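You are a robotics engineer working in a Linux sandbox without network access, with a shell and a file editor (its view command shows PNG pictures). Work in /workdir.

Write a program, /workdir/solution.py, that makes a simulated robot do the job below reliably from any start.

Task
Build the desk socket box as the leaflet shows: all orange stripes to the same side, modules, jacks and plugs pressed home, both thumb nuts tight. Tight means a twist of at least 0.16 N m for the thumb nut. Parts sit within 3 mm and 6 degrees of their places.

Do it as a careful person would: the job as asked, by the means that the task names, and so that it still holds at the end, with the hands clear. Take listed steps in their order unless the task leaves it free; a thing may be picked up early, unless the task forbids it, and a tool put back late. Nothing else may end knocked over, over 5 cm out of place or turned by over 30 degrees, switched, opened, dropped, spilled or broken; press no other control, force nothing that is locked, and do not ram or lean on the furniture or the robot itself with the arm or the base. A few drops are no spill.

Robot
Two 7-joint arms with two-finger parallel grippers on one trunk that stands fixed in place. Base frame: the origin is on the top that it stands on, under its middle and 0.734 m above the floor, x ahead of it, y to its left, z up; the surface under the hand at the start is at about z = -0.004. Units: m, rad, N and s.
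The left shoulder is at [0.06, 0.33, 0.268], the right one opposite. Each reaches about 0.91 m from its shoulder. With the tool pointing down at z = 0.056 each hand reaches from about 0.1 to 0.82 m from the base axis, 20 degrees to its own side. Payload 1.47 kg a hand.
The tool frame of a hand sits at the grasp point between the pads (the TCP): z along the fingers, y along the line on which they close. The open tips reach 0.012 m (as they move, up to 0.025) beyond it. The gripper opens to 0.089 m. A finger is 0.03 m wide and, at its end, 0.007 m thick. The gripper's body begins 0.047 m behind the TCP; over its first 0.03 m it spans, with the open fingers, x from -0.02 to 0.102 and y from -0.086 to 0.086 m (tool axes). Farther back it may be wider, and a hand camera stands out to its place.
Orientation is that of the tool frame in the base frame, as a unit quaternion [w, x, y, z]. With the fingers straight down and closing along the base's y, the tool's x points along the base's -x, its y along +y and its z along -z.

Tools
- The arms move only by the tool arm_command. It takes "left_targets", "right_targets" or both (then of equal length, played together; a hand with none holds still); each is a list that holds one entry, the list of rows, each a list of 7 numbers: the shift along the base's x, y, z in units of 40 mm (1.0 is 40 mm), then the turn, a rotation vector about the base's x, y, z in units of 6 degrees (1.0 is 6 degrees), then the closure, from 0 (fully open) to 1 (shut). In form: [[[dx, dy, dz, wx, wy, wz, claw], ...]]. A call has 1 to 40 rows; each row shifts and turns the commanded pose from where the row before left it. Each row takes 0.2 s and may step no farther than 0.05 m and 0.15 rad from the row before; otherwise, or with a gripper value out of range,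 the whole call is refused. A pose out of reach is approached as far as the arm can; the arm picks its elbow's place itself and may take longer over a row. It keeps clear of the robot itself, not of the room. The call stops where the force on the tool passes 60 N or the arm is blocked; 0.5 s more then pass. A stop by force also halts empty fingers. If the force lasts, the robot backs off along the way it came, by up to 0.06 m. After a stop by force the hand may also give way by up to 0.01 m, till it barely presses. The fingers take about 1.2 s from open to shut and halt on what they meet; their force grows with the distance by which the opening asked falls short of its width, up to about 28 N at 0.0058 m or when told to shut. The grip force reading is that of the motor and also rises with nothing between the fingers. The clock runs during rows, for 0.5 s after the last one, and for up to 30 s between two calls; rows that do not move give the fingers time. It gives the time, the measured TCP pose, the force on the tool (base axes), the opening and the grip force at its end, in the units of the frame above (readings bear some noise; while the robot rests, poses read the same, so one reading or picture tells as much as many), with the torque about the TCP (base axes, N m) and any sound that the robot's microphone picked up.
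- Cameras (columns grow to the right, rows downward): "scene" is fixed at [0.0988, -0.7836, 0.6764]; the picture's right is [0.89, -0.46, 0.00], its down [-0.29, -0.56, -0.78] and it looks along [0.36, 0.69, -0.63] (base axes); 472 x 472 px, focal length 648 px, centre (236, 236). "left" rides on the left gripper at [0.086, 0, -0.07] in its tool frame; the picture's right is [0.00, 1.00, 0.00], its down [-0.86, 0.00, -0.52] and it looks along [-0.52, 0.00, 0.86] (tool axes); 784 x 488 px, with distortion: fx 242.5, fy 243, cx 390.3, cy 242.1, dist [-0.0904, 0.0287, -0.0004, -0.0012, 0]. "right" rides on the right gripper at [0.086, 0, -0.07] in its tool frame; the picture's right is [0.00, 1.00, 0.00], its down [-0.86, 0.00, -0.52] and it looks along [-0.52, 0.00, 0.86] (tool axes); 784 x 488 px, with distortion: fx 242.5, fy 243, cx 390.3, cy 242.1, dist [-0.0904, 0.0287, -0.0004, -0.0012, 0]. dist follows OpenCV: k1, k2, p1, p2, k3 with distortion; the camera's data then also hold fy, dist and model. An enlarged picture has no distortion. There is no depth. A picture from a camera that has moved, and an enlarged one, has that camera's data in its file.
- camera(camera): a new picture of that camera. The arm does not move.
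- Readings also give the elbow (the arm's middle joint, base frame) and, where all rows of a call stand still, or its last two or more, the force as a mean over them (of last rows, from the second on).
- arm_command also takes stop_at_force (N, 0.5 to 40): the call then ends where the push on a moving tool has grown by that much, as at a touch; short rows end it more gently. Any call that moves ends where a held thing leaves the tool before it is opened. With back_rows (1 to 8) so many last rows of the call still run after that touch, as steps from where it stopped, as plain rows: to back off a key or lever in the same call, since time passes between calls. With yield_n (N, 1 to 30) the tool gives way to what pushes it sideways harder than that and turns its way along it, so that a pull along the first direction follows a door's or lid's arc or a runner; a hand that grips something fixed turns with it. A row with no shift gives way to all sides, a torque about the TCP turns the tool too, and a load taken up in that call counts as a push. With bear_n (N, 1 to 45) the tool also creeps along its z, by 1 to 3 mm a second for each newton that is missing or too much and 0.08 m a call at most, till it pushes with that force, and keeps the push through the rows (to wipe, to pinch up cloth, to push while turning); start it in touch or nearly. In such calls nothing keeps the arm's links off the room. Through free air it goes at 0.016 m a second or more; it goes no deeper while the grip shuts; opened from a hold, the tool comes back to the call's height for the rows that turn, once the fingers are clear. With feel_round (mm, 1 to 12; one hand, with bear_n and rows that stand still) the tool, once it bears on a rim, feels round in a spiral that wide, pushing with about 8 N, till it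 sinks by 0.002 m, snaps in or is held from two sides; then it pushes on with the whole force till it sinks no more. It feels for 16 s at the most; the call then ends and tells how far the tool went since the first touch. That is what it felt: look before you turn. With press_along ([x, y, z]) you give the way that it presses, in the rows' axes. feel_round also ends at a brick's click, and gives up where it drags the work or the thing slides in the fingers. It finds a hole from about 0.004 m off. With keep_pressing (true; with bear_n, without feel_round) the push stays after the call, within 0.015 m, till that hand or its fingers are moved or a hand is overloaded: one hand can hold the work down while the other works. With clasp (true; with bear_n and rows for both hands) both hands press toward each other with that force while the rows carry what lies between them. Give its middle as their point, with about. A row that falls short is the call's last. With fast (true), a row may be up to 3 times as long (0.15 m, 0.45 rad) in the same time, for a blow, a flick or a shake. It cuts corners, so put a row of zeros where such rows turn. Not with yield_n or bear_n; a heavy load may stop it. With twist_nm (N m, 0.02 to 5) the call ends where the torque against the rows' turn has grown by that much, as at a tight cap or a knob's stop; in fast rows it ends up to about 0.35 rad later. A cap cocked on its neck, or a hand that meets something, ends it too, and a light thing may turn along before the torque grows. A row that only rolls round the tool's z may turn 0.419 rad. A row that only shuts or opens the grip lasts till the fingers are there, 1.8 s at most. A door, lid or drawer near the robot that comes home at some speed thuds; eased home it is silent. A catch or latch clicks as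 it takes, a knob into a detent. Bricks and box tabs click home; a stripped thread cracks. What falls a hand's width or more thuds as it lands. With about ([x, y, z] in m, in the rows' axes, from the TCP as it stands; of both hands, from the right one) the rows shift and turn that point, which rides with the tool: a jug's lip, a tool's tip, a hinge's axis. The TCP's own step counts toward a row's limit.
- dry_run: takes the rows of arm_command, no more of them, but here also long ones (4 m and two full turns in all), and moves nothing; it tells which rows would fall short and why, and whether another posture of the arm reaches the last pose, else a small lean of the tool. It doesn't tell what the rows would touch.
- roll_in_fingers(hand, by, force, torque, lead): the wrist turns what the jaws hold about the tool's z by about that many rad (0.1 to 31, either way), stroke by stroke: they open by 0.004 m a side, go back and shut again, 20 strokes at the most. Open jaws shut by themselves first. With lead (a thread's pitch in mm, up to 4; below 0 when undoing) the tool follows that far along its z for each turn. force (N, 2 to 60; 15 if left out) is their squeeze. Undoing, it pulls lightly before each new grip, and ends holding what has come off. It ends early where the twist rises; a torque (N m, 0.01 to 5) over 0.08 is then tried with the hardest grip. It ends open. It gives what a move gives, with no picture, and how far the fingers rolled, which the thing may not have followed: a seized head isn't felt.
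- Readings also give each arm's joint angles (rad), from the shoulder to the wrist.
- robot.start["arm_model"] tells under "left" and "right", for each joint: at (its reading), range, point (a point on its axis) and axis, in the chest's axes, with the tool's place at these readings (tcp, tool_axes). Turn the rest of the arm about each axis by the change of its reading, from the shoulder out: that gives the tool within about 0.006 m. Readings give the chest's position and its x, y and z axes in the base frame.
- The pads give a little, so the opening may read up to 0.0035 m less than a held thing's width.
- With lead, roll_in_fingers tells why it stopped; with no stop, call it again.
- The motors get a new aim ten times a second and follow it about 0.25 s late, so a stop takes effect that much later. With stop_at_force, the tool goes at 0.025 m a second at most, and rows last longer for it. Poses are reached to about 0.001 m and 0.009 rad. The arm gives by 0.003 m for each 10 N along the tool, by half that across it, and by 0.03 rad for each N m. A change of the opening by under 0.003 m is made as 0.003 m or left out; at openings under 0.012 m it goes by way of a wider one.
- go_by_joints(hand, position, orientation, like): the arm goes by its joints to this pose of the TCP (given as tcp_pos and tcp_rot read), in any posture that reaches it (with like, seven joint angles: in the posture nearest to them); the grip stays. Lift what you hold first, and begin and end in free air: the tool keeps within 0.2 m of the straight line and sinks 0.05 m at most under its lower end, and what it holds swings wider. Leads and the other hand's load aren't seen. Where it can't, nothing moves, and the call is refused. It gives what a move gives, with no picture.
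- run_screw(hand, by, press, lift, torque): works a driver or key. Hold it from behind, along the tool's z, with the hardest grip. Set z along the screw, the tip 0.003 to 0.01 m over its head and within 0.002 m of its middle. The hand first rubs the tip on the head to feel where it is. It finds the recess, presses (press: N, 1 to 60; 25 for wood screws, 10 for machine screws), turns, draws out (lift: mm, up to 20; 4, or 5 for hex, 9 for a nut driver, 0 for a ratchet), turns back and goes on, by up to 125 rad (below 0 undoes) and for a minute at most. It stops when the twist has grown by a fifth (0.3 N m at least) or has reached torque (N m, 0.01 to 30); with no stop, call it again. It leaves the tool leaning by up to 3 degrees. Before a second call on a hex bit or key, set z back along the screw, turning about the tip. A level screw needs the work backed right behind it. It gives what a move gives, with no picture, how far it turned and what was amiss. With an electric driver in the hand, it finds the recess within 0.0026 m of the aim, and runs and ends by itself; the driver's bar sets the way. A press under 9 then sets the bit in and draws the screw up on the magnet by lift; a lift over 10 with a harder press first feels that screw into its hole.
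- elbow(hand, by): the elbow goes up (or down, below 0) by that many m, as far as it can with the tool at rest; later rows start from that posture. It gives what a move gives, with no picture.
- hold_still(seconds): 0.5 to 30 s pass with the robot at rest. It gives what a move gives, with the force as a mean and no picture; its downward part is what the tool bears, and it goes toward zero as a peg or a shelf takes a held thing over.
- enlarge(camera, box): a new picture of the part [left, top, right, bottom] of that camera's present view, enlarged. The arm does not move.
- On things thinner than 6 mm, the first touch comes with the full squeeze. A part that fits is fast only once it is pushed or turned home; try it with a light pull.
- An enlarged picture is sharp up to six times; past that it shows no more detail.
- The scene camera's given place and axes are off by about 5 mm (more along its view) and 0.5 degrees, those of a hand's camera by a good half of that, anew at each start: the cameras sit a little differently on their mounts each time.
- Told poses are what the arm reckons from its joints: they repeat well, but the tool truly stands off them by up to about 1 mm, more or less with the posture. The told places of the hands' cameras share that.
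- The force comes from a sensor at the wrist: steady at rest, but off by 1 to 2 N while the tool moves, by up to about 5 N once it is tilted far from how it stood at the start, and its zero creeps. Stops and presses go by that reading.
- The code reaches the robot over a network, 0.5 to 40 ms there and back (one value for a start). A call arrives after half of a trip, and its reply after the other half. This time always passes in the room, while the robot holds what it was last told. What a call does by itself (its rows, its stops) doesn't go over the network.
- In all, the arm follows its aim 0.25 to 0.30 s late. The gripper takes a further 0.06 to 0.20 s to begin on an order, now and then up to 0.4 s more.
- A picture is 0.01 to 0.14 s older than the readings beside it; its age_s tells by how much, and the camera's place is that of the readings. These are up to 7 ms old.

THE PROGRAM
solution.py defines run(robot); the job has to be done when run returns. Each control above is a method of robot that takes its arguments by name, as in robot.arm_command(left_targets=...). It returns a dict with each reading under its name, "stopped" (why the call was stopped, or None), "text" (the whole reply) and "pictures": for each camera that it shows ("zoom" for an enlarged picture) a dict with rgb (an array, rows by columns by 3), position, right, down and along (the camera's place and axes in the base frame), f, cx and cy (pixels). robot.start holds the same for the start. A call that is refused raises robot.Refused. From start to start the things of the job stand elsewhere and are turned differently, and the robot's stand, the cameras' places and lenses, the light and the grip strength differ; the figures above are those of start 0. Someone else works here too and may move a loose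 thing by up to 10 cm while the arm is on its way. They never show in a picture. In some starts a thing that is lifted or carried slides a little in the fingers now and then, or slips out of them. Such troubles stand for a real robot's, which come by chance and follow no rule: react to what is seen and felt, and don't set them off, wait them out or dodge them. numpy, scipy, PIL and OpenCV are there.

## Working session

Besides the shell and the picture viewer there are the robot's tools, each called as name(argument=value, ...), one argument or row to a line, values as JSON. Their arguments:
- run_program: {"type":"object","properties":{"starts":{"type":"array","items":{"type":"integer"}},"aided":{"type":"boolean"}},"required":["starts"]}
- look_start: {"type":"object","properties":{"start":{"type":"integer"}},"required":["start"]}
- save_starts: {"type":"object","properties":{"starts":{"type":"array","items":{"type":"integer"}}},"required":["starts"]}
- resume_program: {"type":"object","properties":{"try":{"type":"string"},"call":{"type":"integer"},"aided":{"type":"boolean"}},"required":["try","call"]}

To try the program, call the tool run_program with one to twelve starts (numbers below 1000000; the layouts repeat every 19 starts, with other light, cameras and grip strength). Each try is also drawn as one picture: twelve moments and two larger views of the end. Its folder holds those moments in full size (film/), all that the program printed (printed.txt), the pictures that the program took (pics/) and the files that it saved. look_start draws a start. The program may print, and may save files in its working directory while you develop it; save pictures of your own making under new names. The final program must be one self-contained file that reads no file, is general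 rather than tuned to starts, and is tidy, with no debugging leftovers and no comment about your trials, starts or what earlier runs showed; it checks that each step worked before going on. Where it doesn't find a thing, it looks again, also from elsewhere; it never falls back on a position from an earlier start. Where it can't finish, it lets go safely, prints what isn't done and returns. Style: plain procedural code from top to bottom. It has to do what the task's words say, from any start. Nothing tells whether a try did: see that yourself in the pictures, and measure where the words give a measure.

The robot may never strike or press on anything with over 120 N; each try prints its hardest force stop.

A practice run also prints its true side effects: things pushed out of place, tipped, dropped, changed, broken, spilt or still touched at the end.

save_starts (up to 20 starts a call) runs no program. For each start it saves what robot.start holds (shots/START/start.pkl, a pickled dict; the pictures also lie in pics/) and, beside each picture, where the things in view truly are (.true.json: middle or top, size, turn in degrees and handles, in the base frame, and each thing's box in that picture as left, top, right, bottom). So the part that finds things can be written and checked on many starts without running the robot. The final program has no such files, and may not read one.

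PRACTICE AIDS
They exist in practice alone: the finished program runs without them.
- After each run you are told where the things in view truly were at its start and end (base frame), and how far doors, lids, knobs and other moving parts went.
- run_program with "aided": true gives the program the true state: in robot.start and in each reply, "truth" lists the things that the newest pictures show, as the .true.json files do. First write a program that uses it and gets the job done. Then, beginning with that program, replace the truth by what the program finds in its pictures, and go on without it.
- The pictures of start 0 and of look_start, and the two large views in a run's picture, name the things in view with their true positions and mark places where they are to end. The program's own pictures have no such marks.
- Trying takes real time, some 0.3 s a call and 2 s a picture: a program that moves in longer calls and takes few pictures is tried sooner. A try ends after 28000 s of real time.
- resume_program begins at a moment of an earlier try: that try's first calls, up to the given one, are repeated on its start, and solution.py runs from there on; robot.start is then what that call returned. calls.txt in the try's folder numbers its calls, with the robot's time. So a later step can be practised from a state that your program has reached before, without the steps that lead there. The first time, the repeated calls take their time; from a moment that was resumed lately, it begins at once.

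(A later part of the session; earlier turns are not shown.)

View /workdir/v/a.png

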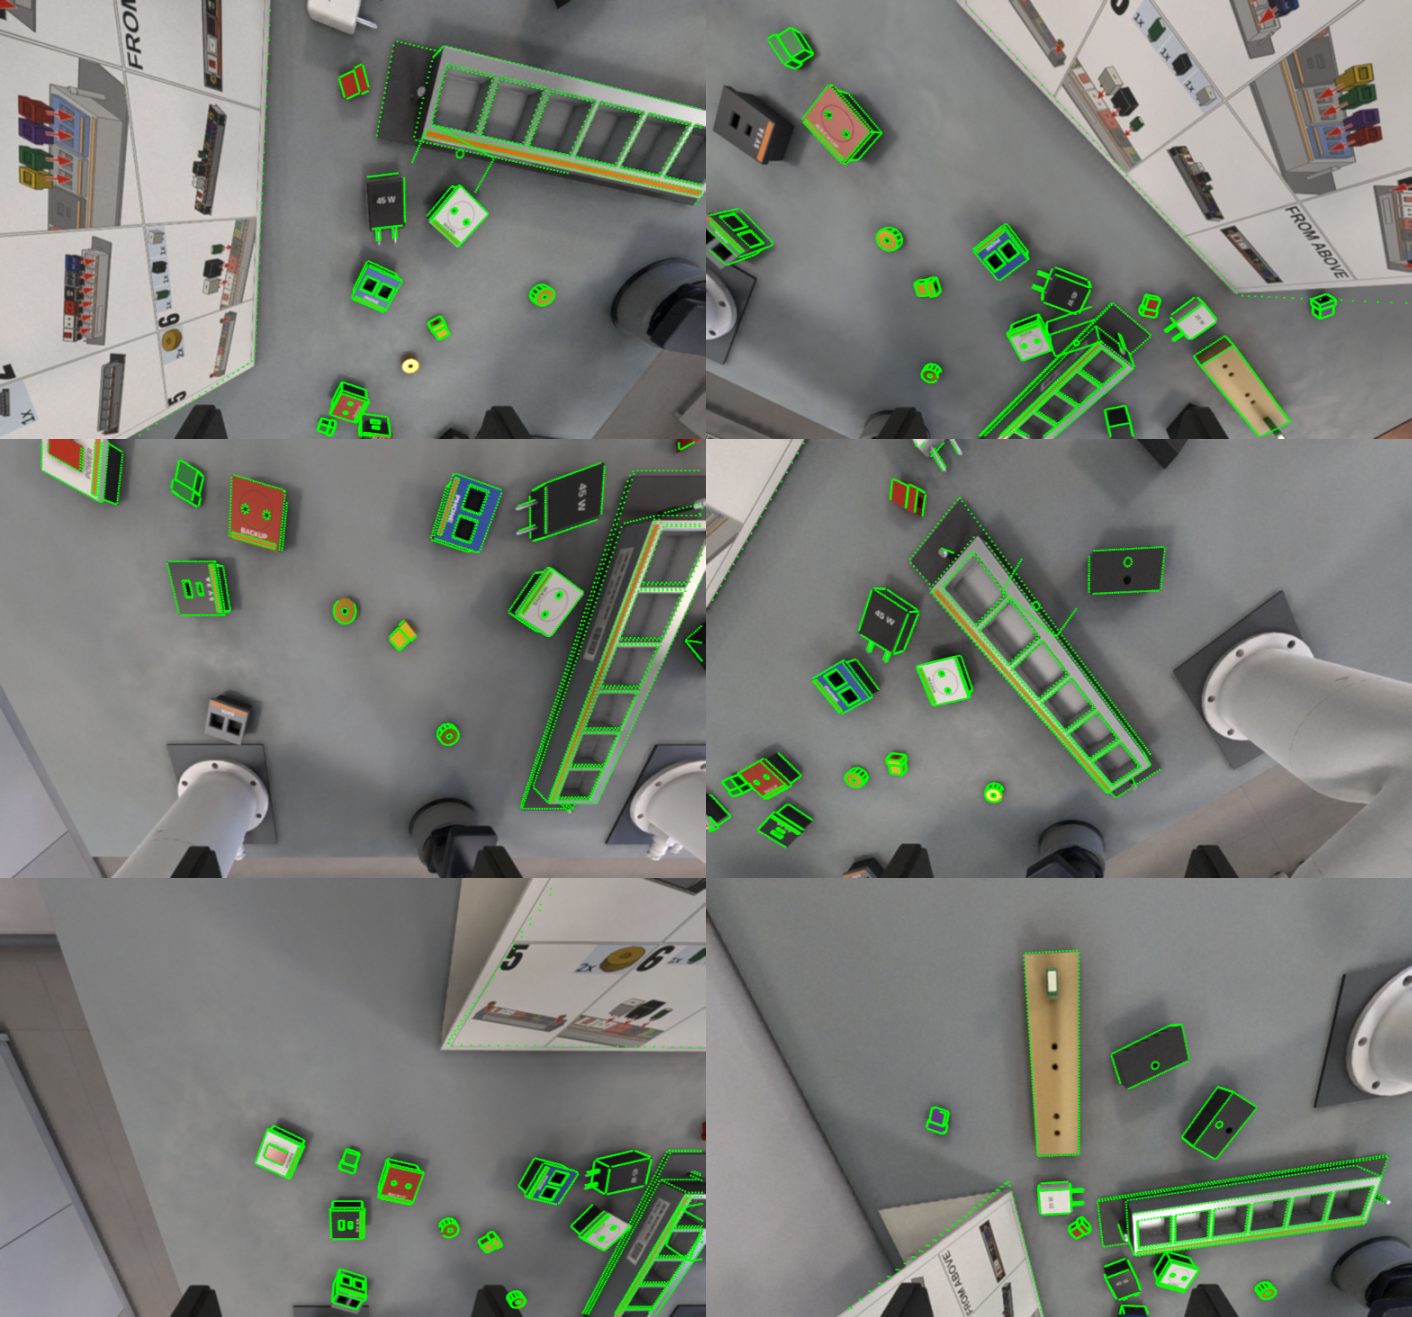

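```bash
cd /workdir && wc -l src/*.py dev/*.py
```

```text
    9 src/00_head.py
   55 src/10_geometry.py
  114 src/20_build.py
   67 src/25_parts.py
  178 src/30_fit.py
   61 src/40_arm.py
   98 src/45_clear.py
  134 src/50_motion.py
  107 src/55_look.py
  207 src/60_find.py
   55 dev/ba.py
   24 dev/ba1.py
   63 dev/ba2.py
   73 dev/ba3.py
   16 dev/ba4.py
   46 dev/base0.py
   10 dev/build.py
   24 dev/c1.py
   29 dev/c2.py
   20 dev/d1.py
   31 dev/data.py
   21 dev/devlog.py
   23 dev/e_survey.py
   28 dev/fake.py
   20 dev/k1.py
    7 dev/lib.py
   14 dev/o2.py
   26 dev/ortho.py
   14 dev/ov.py
   15 dev/pole.py
   11 dev/tile.py
   24 dev/tr.py
 1624 total
```

```bash
cd /workdir && cat src/00_head.py src/10_geometry.py src/20_build.py src/25_parts.py
```

```text
"""Builds the desk socket box: modules, jacks, end caps, thumb nuts and plugs, in the leaflet's order."""
import itertools
from types import SimpleNamespace as Record

import cv2
import numpy as np
from scipy.spatial import ConvexHull
from scipy.spatial.transform import Rotation
from scipy.stats import qmc
# ---------------------------------------------------------------- poses

MM = 0.001
DEG = np.pi / 180
X, Y, Z = np.eye(3)


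def unit(v):
    return v / np.maximum(np.linalg.norm(v, axis=-1, keepdims=True), 1e-12)


def turn(vector):
    return cv2.Rodrigues(np.asarray(vector, float))[0]


def turn_between(a, b):
    """The rotation vector that takes the axes of pose a to those of pose b."""
    return Rotation.from_matrix(b[:3, :3] @ a[:3, :3].T).as_rotvec()


def pose(axes=np.eye(3), place=(0, 0, 0)):
    t = np.eye(4)
    t[:3, :3], t[:3, 3] = axes, place
    return t


def inverse(t):
    return pose(t[:3, :3].T, -t[:3, :3].T @ t[:3, 3])


def shifted(t, by):
    return pose(t[:3, :3], t[:3, 3] + by)


def nudged(t, step, about):
    """Pose t shifted by step[:3] and turned by step[3:] about a point."""
    r = turn(step[3:])
    return pose(r @ t[:3, :3], about + r @ (t[:3, 3] - about) + step[:3])


def apply(t, points):
    return points @ t[:3, :3].T + t[:3, 3]


def wrap(angle):
    return (angle + np.pi) % (2 * np.pi) - np.pi


def corners(lo, hi):
    return np.array(list(itertools.product(*zip(lo, hi))))


def nearest_turn(axes):
    u, _, vt = np.linalg.svd(axes)
    return u @ vt
# ---------------------------------------------------------------- shapes, in millimetres

PAINT = dict(desk=(110, 110, 110), steel=(150, 150, 150), grey=(85, 85, 88), white=(190, 190, 185), black=(38, 38, 38),
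             hole=(10, 10, 10), orange=(190, 95, 35), red=(160, 48, 48), blue=(42, 70, 135), yellow=(185, 150, 35),
             green=(50, 120, 55), purple=(88, 50, 135), brass=(180, 135, 40), wood=(185, 140, 80))


def contrast(inside, outside):
    """The change of colour to expect across an edge; zeros where it may go either way."""
    a, b = np.array(PAINT[inside], float), np.array(PAINT[outside], float)
    tint = (a - a.mean()) / (a.mean() + 30) - (b - b.mean()) / (b.mean() + 30)
    if np.linalg.norm(tint) > 0.25:
        return unit(tint) * 1.3
    return np.sign(a.mean() - b.mean()) * np.full(3, 0.45) * (abs(np.log(a.mean() / b.mean())) > 0.8)


def edge(a, b, n1, n2, change, bevel=0.0, printed=False, weight=1.0):
    return dict(a=np.multiply(a, MM), b=np.multiply(b, MM), n1=unit(np.array(n1, float)), n2=unit(np.array(n2, float)),
                contrast=change, bevel=bevel * MM, printed=printed, weight=weight)


def block(x, y, z, paint, bevel=0.0, behind="desk", weight=1.0):
    """A box from its three spans; a single number stands for a span either way from zero."""
    lo, hi = np.array([(-s, s) if np.isscalar(s) else s for s in (x, y, z)], float).T
    edges, axes = [], np.eye(3)
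    for i, s, t in itertools.product(range(3), (-1, 1), (-1, 1)):
        j, k = (i + 1) % 3, (i + 2) % 3
        if hi[i] - lo[i] > 2 * bevel + 1.5:
            at = (lo + hi) / 2 + (s * axes[j] + t * axes[k]) * (hi - lo) / 2
            half = axes[i] * ((hi[i] - lo[i]) / 2 - bevel - 0.3)
            edges.append(edge(at - half, at + half, s * axes[j], t * axes[k], contrast(paint, behind), bevel, False, weight))
    return dict(boxes=[np.array([lo, hi]) * MM], paints=[paint], edges=edges)


def outline(middle, half, z, sides):
    """Ends and outward direction of each side of a rectangle or regular polygon."""
    angles = (np.arange(sides + 1) + 0.5) * 2 * np.pi / sides
    ring = np.column_stack([np.cos(angles), np.sin(angles)]) * (np.sqrt(2) if sides == 4 else 1) * half + middle
    ring = np.column_stack([ring, np.full(sides + 1, z)])
    return [(a, b, unit(np.cross(b - a, Z))) for a, b in zip(ring, ring[1:])]


def marking(middle, half, z, paint, ground, sides=4, weight=1.0):
    edges = [edge(a, b, Z, out, contrast(paint, ground), 0, True, weight) for a, b, out in outline(middle, half, z, sides)]
    return dict(edges=edges, patches=[(middle, np.broadcast_to(half, 2), z, paint)])


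def opening(middle, half, z, chamfer, paint, ground, sides=4, weight=1.0):
    """A hole in a top face, with the outer and the inner edge of its chamfer."""
    edges = [edge(a, b, Z, out, np.zeros(3), 0, True, 0.5 * weight) for a, b, out in outline(middle, np.add(half, chamfer), z, sides)]
    edges += [edge(a, b, Z - 1.3 * out, out, contrast(paint, ground), 0, True, weight) for a, b, out in outline(middle, half, z - chamfer, sides)]
    return dict(edges=edges, patches=[(middle, np.broadcast_to(half, 2), z, paint)])


def disc(radius, z, paint, sides=12):
    edges = [edge(a, b, face, out, contrast(paint, "desk"))
             for height, face in zip(z, (-Z, Z)) for a, b, out in outline((0, 0), radius, height, sides)]
    ring = outline((0, 0), radius, z[0], sides)
    edges += [edge(b, b + Z * (z[1] - z[0]), n1, n2, contrast(paint, "desk"), weight=0.5)
              for (_, b, n1), (_, _, n2) in zip(ring, ring[1:] + ring[:1])]
    boxes = [np.array([[-a, -b, z[0]], [a, b, z[1]]]) * MM for a, b in radius * np.array([[0.87, 0.5], [0.5, 0.87]])]
    return dict(boxes=boxes, paints=[paint] * 2, edges=edges)


def grid(lo, hi, step):
    """Points evenly spread through a box, about a step apart."""
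    counts = np.maximum(1, np.round(np.subtract(hi, lo) / step)).astype(int)
    return np.array(list(itertools.product(*[a + (b - a) * (np.arange(n) + 0.5) / n for a, b, n in zip(lo, hi, counts)])))


def skin_of(boxes, paints, patches, step):
    """Points on a shape's surface, with their normals, paints and weights; printed patches count extra."""
    skin = []
    for box, paint in zip(boxes, paints):
        for axis, end in itertools.product(range(3), (0, 1)):
            face, normal = box.copy(), np.eye(3)[axis] * (2 * end - 1)
            face[:, axis] = box[end, axis]
            points = grid(*face, step)
            area = np.prod(np.delete(box[1] - box[0], axis)) / len(points)
            for p in points:
                covered = ((p + 1e-4 * normal > boxes[:, 0]) & (p + 1e-4 * normal < boxes[:, 1])).all(1).any()
                printed = any((np.abs(p / MM - (*middle, z)) < (*(half + 1), 0.1)).all() for middle, half, z, _ in patches)
                if not covered and not printed:
                    skin.append((p, normal, list(PAINT).index(paint), area))
    for middle, half, z, paint in patches:
        points = grid((*(middle - 0.8 * half), z), (*(middle + 0.8 * half), z), step / MM) * MM
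        skin += [(p, Z, list(PAINT).index(paint), 3 * np.prod(2 * half * MM) / len(points)) for p in points]
    return dict(zip(("points", "normals", "paints", "areas"), map(np.array, zip(*skin))))


def rests_of(boxes):
    """The poses in which a solid of these boxes lies steadily on a level top at height zero."""
    faces = np.unique(ConvexHull(np.vstack([corners(*box) for box in boxes])).equations.round(6), axis=0)
    centre = np.average(boxes.mean(1), 0, np.prod(boxes[:, 1] - boxes[:, 0], 1))
    rests = []
    for normal, offset in zip(faces[:, :3], faces[:, 3]):
        sideways = unit(np.cross(normal, X if abs(normal[0]) < 0.8 else Y))
        axes = np.array([np.cross(sideways, -normal), sideways, -normal])
        feet = centre - (normal @ centre + offset) * normal + 1.2 * MM * np.vstack([axes[:2], -axes[:2]])
        if (feet @ faces[:, :3].T + faces[:, 3]).max() < 1e-5 and -offset - normal @ centre < 0.03:
            rests.append(pose(axes, (0, 0, -offset)))
    return sorted(rests, key=lambda t: -t[2, 2])


def edge_table(edges):
    return {key: np.array([e[key] for e in edges]) for key in edges[0]}


def shape_of(spacing, *pieces):
    boxes, paints, patches, edges = ([v for piece in pieces for v in piece.get(key, [])] for key in ("boxes", "paints", "patches", "edges"))
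    boxes = np.array(boxes)
    lo, hi = boxes[:, 0].min(0), boxes[:, 1].max(0)
    return dict(edges=edge_table(edges), boxes=boxes, spacing=spacing * MM, lo=lo, hi=hi, middle=(lo + hi) / 2,
                skin=skin_of(boxes, paints, patches, 2 * spacing * MM), rests=rests_of(boxes))
# ---------------------------------------------------------------- the kit

PITCH, DECK, FLOOR, STUD = 48.0, 45.5, 5.0, 158.6  # housing: bay to bay, top face, top of the foot plate, middle to stud


def module_shape(paint, *face):
    return shape_of(4, block(20.3, 20.3, (0, 24), "black", 0.3, weight=0.7), block(22.5, 22.5, (24, 32), paint, 0.8),
                    marking((0, -19.2), (20, 2), 32, "orange", paint, weight=1.5), *face)


def socket_shape(paint):
    return module_shape(paint, *[opening((x, 2), 2.3, 32, 1.1, "hole", paint, 8) for x in (-9.5, 9.5)])


def outlet_shape(paint):
    return module_shape(paint, *[opening((x, 2), (7.5, 8.3), 32, 1, "hole", paint) for x in (-10.5, 10.5)])


def jack_shape(paint):
    return shape_of(2, block(7.3, 8.1, (0, 15), paint, 0.4), block(8.5, 9.5, (15, 24), paint, 0.7))


def plug_shape(paint, x, y, top):
    return shape_of(3, block(x, y, (19, top), paint, 2.5), *[block((p - 2, p + 2), 2, (0, 20), "steel", 2, weight=0.5) for p in (-9.5, 9.5)])


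def housing_shape():
    bays = [opening(((i - 2.5) * PITCH, 0), 20.85, DECK, 1.45, "steel", "steel", weight=0.7) for i in range(6)]
    studs = [block((x - 3, x + 3), 3, (FLOOR, 54), "black", 3, "black", 0.2) for x in (-STUD, STUD)]
    return shape_of(8, block(186, 38, (0, FLOOR), "black", weight=0.7), block(148.1, 32.9, (FLOOR, DECK), "steel", 0.4, weight=0.7),
                    marking((0, -28.5), (145.1, 2.5), DECK, "orange", "steel", weight=1.5), *bays, *studs)


SHAPES = {
    "housing": housing_shape(),
    "leaflet": shape_of(20, block(212, (0, 3), (0, 297), "white")),
    "stand": shape_of(6, block(95, 25, (0, 27), "wood")),
    "switch module": module_shape("white", block(9, (-9, 16), (32, 34.8), "red", 0.8, "white")),
    "white socket module": socket_shape("white"),
    "red socket module": socket_shape("red"),
    "charging module": module_shape("black", opening((0, 8), (6.25, 2.55), 32, 1, "hole", "black"), opening((0, -4), (4.3, 1.55), 32, 1, "hole", "black")),
    "data module": outlet_shape("grey"),
    "phone module": outlet_shape("blue"),
    **{paint + " jack": jack_shape(paint) for paint in ("yellow", "green", "purple", "red")},
    "end cap": shape_of(4, block((-9.9, 23.9), 32.9, (0, 40), "black", 0.3), marking((0, 0), 3.5, 40, "hole", "black", 12, 2)),
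    "thumb nut": shape_of(3, disc(12, (0, 14), "brass"), marking((0, 0), 3, 14, "hole", "brass", 12)),
    "charger": plug_shape("white", 18, 12.9, 61),
    "adaptor": plug_shape("black", 19.8, 14.8, 69),
    "stick light": shape_of(2, block(10, 5, (12, 47), "green", 1.5), block(7, 3.3, (46, 48), "white", 0.4, "green"), block(6, 2.25, (0, 12), "steel", weight=0.5)),
}
SHAPES["stick light"]["rests"].append(pose(place=(0, 0, 0.015)))
SURE = 0.4

KINDS = {
    **{name: Record(paints=(paint, "black"), lies=Z) for name, paint in (("switch module", "white"), ("white socket module", "white"), ("red socket module", "red"),
       ("charging module", "black"), ("data module", "black"), ("phone module", "blue"))},
    **{paint + " jack": Record(paints=(paint,), lies=X) for paint in ("yellow", "green", "purple", "red")},
    "end cap": Record(paints=("black",), lies=Z),
    "thumb nut": Record(paints=("yellow",), lies=Z),
    "charger": Record(paints=("white",), lies=Y),
    "adaptor": Record(paints=("black",), lies=Y),
    "stick light": Record(paints=("green",), lies=Z),
}


def new_thing(name, margin):
    return Record(name=name, shape=SHAPES[name], pose=None, rating=0.0, margin=margin, seated=False, last_seen=None)
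```

```bash
cd /workdir && cat src/30_fit.py src/40_arm.py src/45_clear.py
```

```text
# ---------------------------------------------------------------- fitting a shape to a picture

def camera_pose(picture):
    return pose(nearest_turn(np.transpose([picture["right"], picture["down"], picture["along"]])), picture["position"])


def make_view(picture, camera):
    """An enlarged picture, balanced so that the grey desk top is neutral, with its camera."""
    rgb = np.asarray(picture["rgb"], np.float32)
    few = rgb[::6, ::6].reshape(-1, 3)
    tint = np.log((few + 4) / (few.mean(1, keepdims=True) + 4))
    plain = (np.abs(tint).max(1) < 0.2) & (few.mean(1) > 35) & (few.max(1) < 250)
    if plain.mean() > 0.1:
        rgb = rgb * np.exp(-np.median(tint[plain], 0)).astype(np.float32)
    levels = [cv2.GaussianBlur(rgb, (0, 0), 0.7)]
    for _ in range(3):
        levels.append(cv2.pyrDown(levels[-1]))
    return dict(levels=levels, camera=camera, f=float(picture["f"]), size=np.array(rgb.shape[1::-1]),
                centre=np.array([picture["cx"], picture["cy"]]) - 0.5, screens=[])


def project(view, points):
    c = apply(inverse(view["camera"]), points)
    return c[..., :2] / np.maximum(c[..., 2:], 0.01) * view["f"] + view["centre"]


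def onto_level(view, pixels, z):
    """Where the rays of these pixels meet the level plane at height z."""
    rays = np.concatenate([(pixels - view["centre"]) / view["f"], np.ones_like(pixels[..., :1])], -1)
    rays = rays @ view["camera"][:3, :3].T
    eye = view["camera"][:3, 3]
    return eye + rays * (z - eye[2]) / np.minimum(rays[..., 2:], -0.05)


def colours_at(view, pixels, level=0):
    at = (pixels / 2 ** level).astype(np.float32).reshape(len(pixels), -1, 2)
    found = cv2.remap(view["levels"][level], at, None, cv2.INTER_LINEAR, borderMode=cv2.BORDER_REPLICATE)
    return found.reshape(pixels.shape[:-1] + (3,))


def hidden(points, eye, t, boxes, grow):
    """Which points are hidden from the eye by the boxes of a shape at pose t."""
    back = inverse(t)
    start, towards = apply(back, points), apply(back, eye) - apply(back, points)
    length = np.linalg.norm(towards, axis=1, keepdims=True)
    rate = length / np.where(np.abs(towards) < 1e-9, 1e-9, towards)
    a = (boxes[None, :, 0] - grow - start[:, None]) * rate[:, None]
    b = (boxes[None, :, 1] + grow - start[:, None]) * rate[:, None]
    enter, leave = np.minimum(a, b).max(2), np.maximum(a, b).min(2)
    return ((leave > np.maximum(enter, 2.5 * MM if grow < 0 else 0)) & (enter < length)).any(1)


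def visible_points(view, shape, t, points):
    eye = view["camera"][:3, 3]
    pixels = project(view, points)
    good = ((pixels > 3) & (pixels < view["size"] - 4)).all(1)
    if len(shape["boxes"]):
        good &= ~hidden(points, eye, t, shape["boxes"], -0.4 * MM)
    for other, boxes in view["screens"]:
        good &= ~hidden(points, eye, other, boxes, 0.5 * MM)
    return good


def edge_samples(view, shape, t, about, spacing):
    """Points on the visible edges, with their outward normals and their rates of motion along these."""
    e, eye, r = shape["edges"], view["camera"][:3, 3], t[:3, :3]
    count = np.maximum(1, np.round(np.linalg.norm(e["b"] - e["a"], axis=1) / spacing)).astype(int)
    k = np.repeat(np.arange(len(count)), count)
    s = (np.arange(len(k)) - np.repeat(np.cumsum(count) - count, count) + 0.5) / count[k]
    points = apply(t, e["a"][k] + (e["b"] - e["a"])[k] * s[:, None])
    along, n1, n2 = unit(e["b"] - e["a"])[k] @ r.T, e["n1"][k] @ r.T, e["n2"][k] @ r.T
    ray = unit(eye - points)
    f1, f2, printed = (n1 * ray).sum(1), (n2 * ray).sum(1), e["printed"][k]
    crease = (np.minimum(f1, f2) > 0) & ~printed
    side = unit(np.cross(ray, along))
    side *= np.where((side * np.where(printed[:, None], n2, n1 + n2)).sum(1) < 0, -1, 1)[:, None]
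    bevel = e["bevel"][k, None]
    points = points + bevel * (np.where(crease[:, None], unit(n1 + n2), side) - n1 - n2)
    good = np.where(printed, f1 > 0.15, np.where(crease, np.minimum(f1, f2) > 0.2, np.maximum(f1, f2) > 0.05))
    good &= (np.abs((ray * along).sum(1)) < 0.97) & visible_points(view, shape, t, points)
    points, along, side, crease, k, s = (v[good] for v in (points, along, side, crease, k, s))
    pixels = project(view, points)
    tangent = unit(project(view, points + 1e-4 * along) - pixels)
    normal = tangent[:, ::-1] * [-1, 1]
    rate = ((project(view, points + 1e-4 * side) - pixels) * normal).sum(1, keepdims=True) / 1e-4
    pull = side * np.abs(rate)
    return dict(pixels=pixels, tangent=tangent, normal=normal * np.sign(rate), scale=np.abs(rate[:, 0]),
                rates=np.hstack([pull, np.cross(points - about, pull)]), points=points, edge=k, at=s,
                contrast=e["contrast"][k] * ~crease[:, None], weight=e["weight"][k] * np.where(crease, 0.5, 1))


def edge_strength(view, samples, reach, step, spacing):
    """How much the picture looks like each edge, at steps along its normal; from 0 to 1."""
    level = int(np.clip(np.floor(np.log2(max(step, 1)) + 0.3), 0, 3))
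    offsets = np.arange(-reach - 1, reach + 2) * step
    width = np.minimum(samples["scale"] * spacing * 0.3, 6 * step)[:, None, None]
    line = samples["pixels"][:, None] + offsets[None, :, None] * samples["normal"][:, None]
    rgb = sum(colours_at(view, line + j * width * samples["tangent"][:, None], level) for j in (-1, 0, 1)) / 3
    light = cv2.blur(rgb.mean(2), (7, 1))[:, 1:-1, None] + 15
    slope = (rgb[:, :-2] - rgb[:, 2:]) / light
    signed = (slope * samples["contrast"][:, None]).sum(2)
    strength = np.where(samples["contrast"].any(1)[:, None], np.maximum(signed, 0), np.linalg.norm(slope, axis=2) * 0.7)
    return strength / (strength + 0.15)


def search_pose(view, shape, t, about, span, spacing, tries):
    """The best of many poses within span (three shifts, three turns) of t, and its score."""
    samples = edge_samples(view, shape, t, about, spacing)
    if len(samples["pixels"]) < 6:
        return t, 0.0
    steps = SPREAD[:tries] * span
    moves = steps @ samples["rates"].T
    step = max(1.0, np.percentile(np.abs(moves[:50]), 80) / 5)
    reach = int(np.abs(moves).max() / step) + 2
    strength = edge_strength(view, samples, reach, step, spacing).astype(np.float32)
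    strength = cv2.GaussianBlur(strength, (5, 1), 0.8) - 0.5 * cv2.blur(strength, (13, 1))
    found = strength[np.arange(len(strength)), np.rint(moves / step).astype(int) + reach]
    scores = found @ samples["weight"] / samples["weight"].sum() - 0.01 * (SPREAD[:tries] ** 2).mean(1)
    best = int(np.argmax(scores))
    return nudged(t, steps[best], about), float(scores[best])


def edge_offsets(view, samples, gate, spacing):
    """How far, in pixels, the nearest fitting edge of the picture lies from each sample, and its strength."""
    gate = max(2.0, gate * np.median(samples["scale"]))
    reach = int(gate) + 2
    strength = edge_strength(view, samples, reach, 1.0, spacing)
    offsets = np.arange(1 - reach, reach)
    before, middle, after = strength[:, :-2], strength[:, 1:-1], strength[:, 2:]
    peaks = middle * ((middle >= before) & (middle > after)) * np.exp(-(offsets / gate) ** 2)
    i, j = np.arange(len(peaks)), peaks.argmax(1)
    a, b, c = (v[i, j] / (1.001 - v[i, j]) for v in (before, middle, after))
    return offsets[j] + np.clip(0.5 * (a - c) / np.minimum(a - 2 * b + c, -1e-6), -0.5, 0.5), middle[i, j] * (peaks[i, j] > 0)


def polish_pose(views, shapes, t, about, sigma, prior, spacing, gates):
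    """Least squares on the edges in all views, held to the prior pose by sigma; also the share of edges met."""
    share = 0.0
    for gate in gates:
        rates, offsets, weights, total = [], [], [], 0.0
        for view, shape in zip(views, shapes):
            samples = edge_samples(view, shape, t, apply(t, about), spacing)
            if len(samples["pixels"]) < 4:
                continue
            offset, strength = edge_offsets(view, samples, gate, spacing)
            noise = np.maximum(0.4 * gate * samples["scale"], 0.8)
            rates.append(samples["rates"] / noise[:, None])
            offsets.append(offset / noise)
            weights.append(samples["weight"] * np.clip((strength - 0.08) / 0.3, 0, 1))
            total += samples["weight"].sum()
        if not rates:
            return t, 0.0
        rates, offsets, weights = np.vstack(rates), np.concatenate(offsets), np.concatenate(weights)
        away = np.concatenate([apply(t, about) - apply(prior, about), turn_between(prior, t)])
        step = np.zeros(6)
        for _ in range(4):
            w = weights / (1 + (offsets - rates @ step) ** 2) ** 1.5
            step = np.linalg.solve(rates.T * w @ rates + np.diag(sigma ** -2.0), rates.T * w @ offsets - away / sigma ** 2)
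        share = float(weights @ (np.abs(offsets - rates @ step) < 1.6) / total)
        t = nudged(t, step, apply(t, about))
    return t, share


def fit_pose(view, shape, guess, span, sigma=None):
    """The pose of a shape within about span of the guess, and the share of its edges that were found."""
    span = np.asarray(span, float)
    sigma = np.maximum(span if sigma is None else np.asarray(sigma, float), 1e-5)
    t, about, spacing = guess, shape["middle"], shape["spacing"]
    pixel = np.linalg.norm(apply(t, about) - view["camera"][:3, 3]) / view["f"]
    while True:
        t, _ = search_pose(view, shape, t, apply(t, about), span, 1.5 * spacing, 2500)
        if span[:3].max() < max(1.6 * MM, 4 * pixel):
            break
        span = span * 0.4
    return polish_pose([view], [shape], t, about, sigma, guess, spacing, (0.7 * MM, 0.5 * MM, 0.35 * MM))


SPREAD = np.vstack([np.zeros(6), 2 * qmc.Halton(6, seed=0).random(4000) - 1])
# ---------------------------------------------------------------- the arms

WIDEST = 0.0888
SOLVED = [0, 1, 3, 4, 5, 6]  # the third joint is left as it is; at zero it keeps the elbow up


def new_arm(start, hand):
    model = start["arm_model"][hand]
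    chest = pose(np.transpose(start["chest axes"]), start["chest position"])
    axis, point = unit(np.array(model["axis"]) @ chest[:3, :3].T), apply(chest, np.array(model["point"]))
    twist = np.zeros((7, 4, 4))
    twist[:, :3, :3] = np.cross(np.eye(3), axis[:, None])
    twist[:, :3, 3] = np.cross(point, axis)
    bones = [(2, point[1], point[3], 0.085), (3, point[3], point[4], 0.075), (5, point[5], point[6], 0.055)]
    balls = [(link, a + (b - a) * s, radius) for link, a, b, radius in bones for s in np.linspace(0, 1, 6)]
    return Record(hand=hand, side=np.sign(point[0, 1]), at=np.array(model["at"]), range=np.array(model["range"]),
                  axis=axis, point=point, twist=twist, shoulder=point[1], balls=[np.array(v) for v in zip(*balls)],
                  model_tool=chest @ pose(nearest_turn(np.transpose(model["tool_axes"])), model["tcp"]),
                  opening=WIDEST, held=None, camera=None, mount=np.eye(4))


def joint_frames(arm, q):
    """How each link has moved from the model's posture, for a batch of joint angles."""
    angle = (q - arm.at)[..., None, None]
    frames = np.eye(4) + np.sin(angle) * arm.twist + (1 - np.cos(angle)) * (arm.twist @ arm.twist)
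    for i in range(1, 7):
        frames[:, i] = frames[:, i - 1] @ frames[:, i]
    return frames


def tools_at(arm, q):
    return joint_frames(arm, q)[:, -1] @ arm.model_tool


def joints_for(arm, targets, seed=None):
    """Joint angles for a batch of tool poses, and how far each stays from a limit; below zero is out of reach."""
    q = np.tile([0, 0.2, 0, 2.2, 0, 0.74, 0], (len(targets), 1))
    if seed is None:
        wrist = targets[:, :3, 3] - 0.25 * targets[:, :3, 2] - arm.shoulder
        q[:, 0] = np.arctan2(wrist[:, 1], wrist[:, 0]) * np.sign(arm.axis[0, 2])
        rest = tools_at(arm, q)[:, :3, :3].transpose(0, 2, 1) @ targets[:, :3, :3]
        roll = np.arctan2(rest[:, 1, 0] - rest[:, 0, 1], rest[:, 0, 0] + rest[:, 1, 1])
        q[:, 6] = roll * np.sign(arm.axis[6] @ arm.model_tool[:3, 2])
    else:
        q[:] = seed
    for _ in range(16):
        frames = joint_frames(arm, q)
        tool = frames[:, -1] @ arm.model_tool
        axes = np.einsum("njab,jb->nja", frames[..., :3, :3], arm.axis)
        points = np.einsum("njab,jb->nja", frames[..., :3, :3], arm.point) + frames[..., :3, 3]
        rates = np.concatenate([np.cross(axes, tool[:, None, :3, 3] - points), 0.3 * axes], 2)[:, SOLVED]
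        twist = 0.5 * np.cross(tool[:, :3, :3], targets[:, :3, :3], axis=1).sum(2)
        error = np.hstack([targets[:, :3, 3] - tool[:, :3, 3], 0.3 * twist])
        size = np.linalg.norm(error, axis=1)
        normal = rates @ rates.transpose(0, 2, 1)
        q[:, SOLVED] += np.linalg.solve(normal + (1e-4 + 0.1 * size)[:, None, None] * np.eye(6), rates @ error[..., None])[..., 0]
    if seed is None:
        q[:, 6] = wrap(q[:, 6])
    slack = np.minimum(q - arm.range[:, 0], arm.range[:, 1] - q).min(1)
    agility = np.sqrt(np.maximum(np.linalg.eigvalsh(normal)[:, 0], 0))
    return q, np.where(size < 1 * MM, np.minimum(slack, 12 * agility), -1.0)
# ---------------------------------------------------------------- keeping clear

def tip_of(opening):
    """How far the finger tips reach beyond the TCP."""
    return np.sqrt(0.055 ** 2 - (opening / 2 - 0.00895) ** 2) - 0.03004


def hand_balls(opening):
    """Middles and radii of balls that cover a hand, in its tool frame."""
    tip, half = tip_of(opening) / MM, opening / 2 / MM
    side = [(x, half + 3.5, tip - z, 3.5) for x in np.linspace(-12.5, 12.5, 7) for z in (3.5, 8)]
    side += [(x, half + 6.5, tip - z, 6.5) for x in (-9.5, 0, 9.5) for z in (16.5, 24, 32, 40)]
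    side += [(0, half + 12, tip - 47, 13), (0, half + 26, tip - 61, 15), (0, half / 2 + 30.5, tip / 2 - 76, 15)]
    side += [(2, 28, -71, 24), (0, 17, -105, 36), (-38, 10, -95, 20)]
    middle = [(2, 0, -71, 24), (88, 0, -78, 21), (66, 0, -95, 13), (46, 0, -108, 14), (0, 0, -140, 42), (0, 0, -175, 43)]
    balls = np.vstack([side, np.multiply(side, (1, -1, 1, 1)), middle]) * MM
    return balls[:, :3], balls[:, 3]


def hand_screens(opening):
    """Boxes of the fingers and the gripper's body, which hide things from its camera."""
    tip, half = tip_of(opening), opening / 2
    side = np.array([[(-0.016, half, tip - 0.012), (0.016, half + 0.007, tip)],
                     [(-0.016, half, tip - 0.045), (0.016, half + 0.013, tip - 0.010)],
                     [(-0.016, half + 0.003, tip - 0.080), (0.016, half + 0.040, tip - 0.040)]])
    return np.vstack([side, np.sort(side * (1, -1, 1), 1), [[(-0.025, -0.055, -0.09), (0.027, 0.055, -0.046)]]])


def link_balls(arm, q):
    link, middle, radius = arm.balls
    frames = joint_frames(arm, q)[:, link]
    return np.einsum("nbij,bj->nbi", frames[..., :3, :3], middle) + frames[..., :3, 3], radius


def box_at(place, half):
    return np.array([np.subtract(place, half), np.add(place, half)])


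def fixtures():
    """The robot's own mast and the feet of its arms: pose, box and the margin round it."""
    mast = pose(turn(-Y * 0.24), (0, 0, 0.1))
    feet = [(np.eye(4), box_at((0.06, y, 0), (0.085, 0.085, 0.012)), 3 * MM) for y in (-0.33, 0.33)]
    return feet + [(np.eye(4), box_at((0, 0, 0), (0.005, 0.005, 0.02)), 0.052), (mast, box_at((0, 0, 0.4), (0, 0, 0.4)), 0.035),
                   (np.eye(4), box_at((-0.02, 0, 0.088), (0.1, 0.027, 0.014)), 7 * MM)]


def obstacles(cell, arm, ignore=(), with_desk=True):
    """Everything that this arm has to keep off, as pose, box and margin."""
    found = fixtures() + [(np.eye(4), box_at((0, 0, cell.desk - 1), (2, 2, 1)), 0.8 * MM)] * with_desk
    for thing in cell.things:
        if thing.pose is not None and not any(thing is other for other in (arm.held, *ignore)):
            found += [(thing.pose, box, thing.margin) for box in thing.shape["boxes"]]
    for other in cell.arms:
        found.append((np.eye(4), box_at(other.shoulder * (1, 1, 0.5), (0, 0, 0.135)), 0.08))
        if other is not arm:
            links, radii = link_balls(other, other.q[None])
            hand = [(apply(other.tool, np.array([0.02, 0, z])), 0.11) for z in (-0.05, -0.15)]
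            found += [(np.eye(4), box_at(middle, 0), radius + 0.03) for middle, radius in [*zip(links[0], radii), *hand]]
    return found


def gaps(middles, radii, boxes):
    """For each of a batch of sets of balls, the least gap to the boxes; capped at five centimetres."""
    least = np.full(len(middles), 0.05)
    lo, hi = middles.min(1) - radii.max(), middles.max(1) + radii.max()
    for t, box, margin in boxes:
        middle, half = apply(t, box.mean(0)), (box[1] - box[0]) / 2
        reach = np.abs(t[:3, :3]) @ half + margin + least[:, None]
        near = ((lo < middle + reach) & (hi > middle - reach)).all(1)
        if near.any():
            out = np.abs((middles[near] - middle) @ t[:3, :3]) - half
            gap = np.linalg.norm(np.maximum(out, 0), axis=2) + np.minimum(out.max(2), 0) - radii - margin
            least[near] = np.minimum(least[near], gap.min(1))
    return least


def spread_over(tools, points):
    return np.einsum("nij,bj->nbi", tools[:, :3, :3], points) + tools[:, None, :3, 3]


def hand_gaps(tools, opening, boxes):
    middles, radii = hand_balls(opening)
    return gaps(spread_over(tools, middles), radii, boxes)


def arm_gaps(arm, q, boxes):
    """The gaps of the forearm and the wrist; the upper arm can't meet anything."""
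    middles, radii = link_balls(arm, q)
    return gaps(middles[:, 8:], radii[8:], boxes)


def hull_points(shape):
    return np.vstack([corners(*box) for box in shape["boxes"]])


def load_gaps(tools, shape, in_hand, boxes):
    hull = np.vstack([list(itertools.product(*np.linspace(*box, 3).T)) for box in shape["boxes"]])
    return gaps(spread_over(tools, apply(in_hand, hull)), np.zeros(len(hull)), boxes)
```

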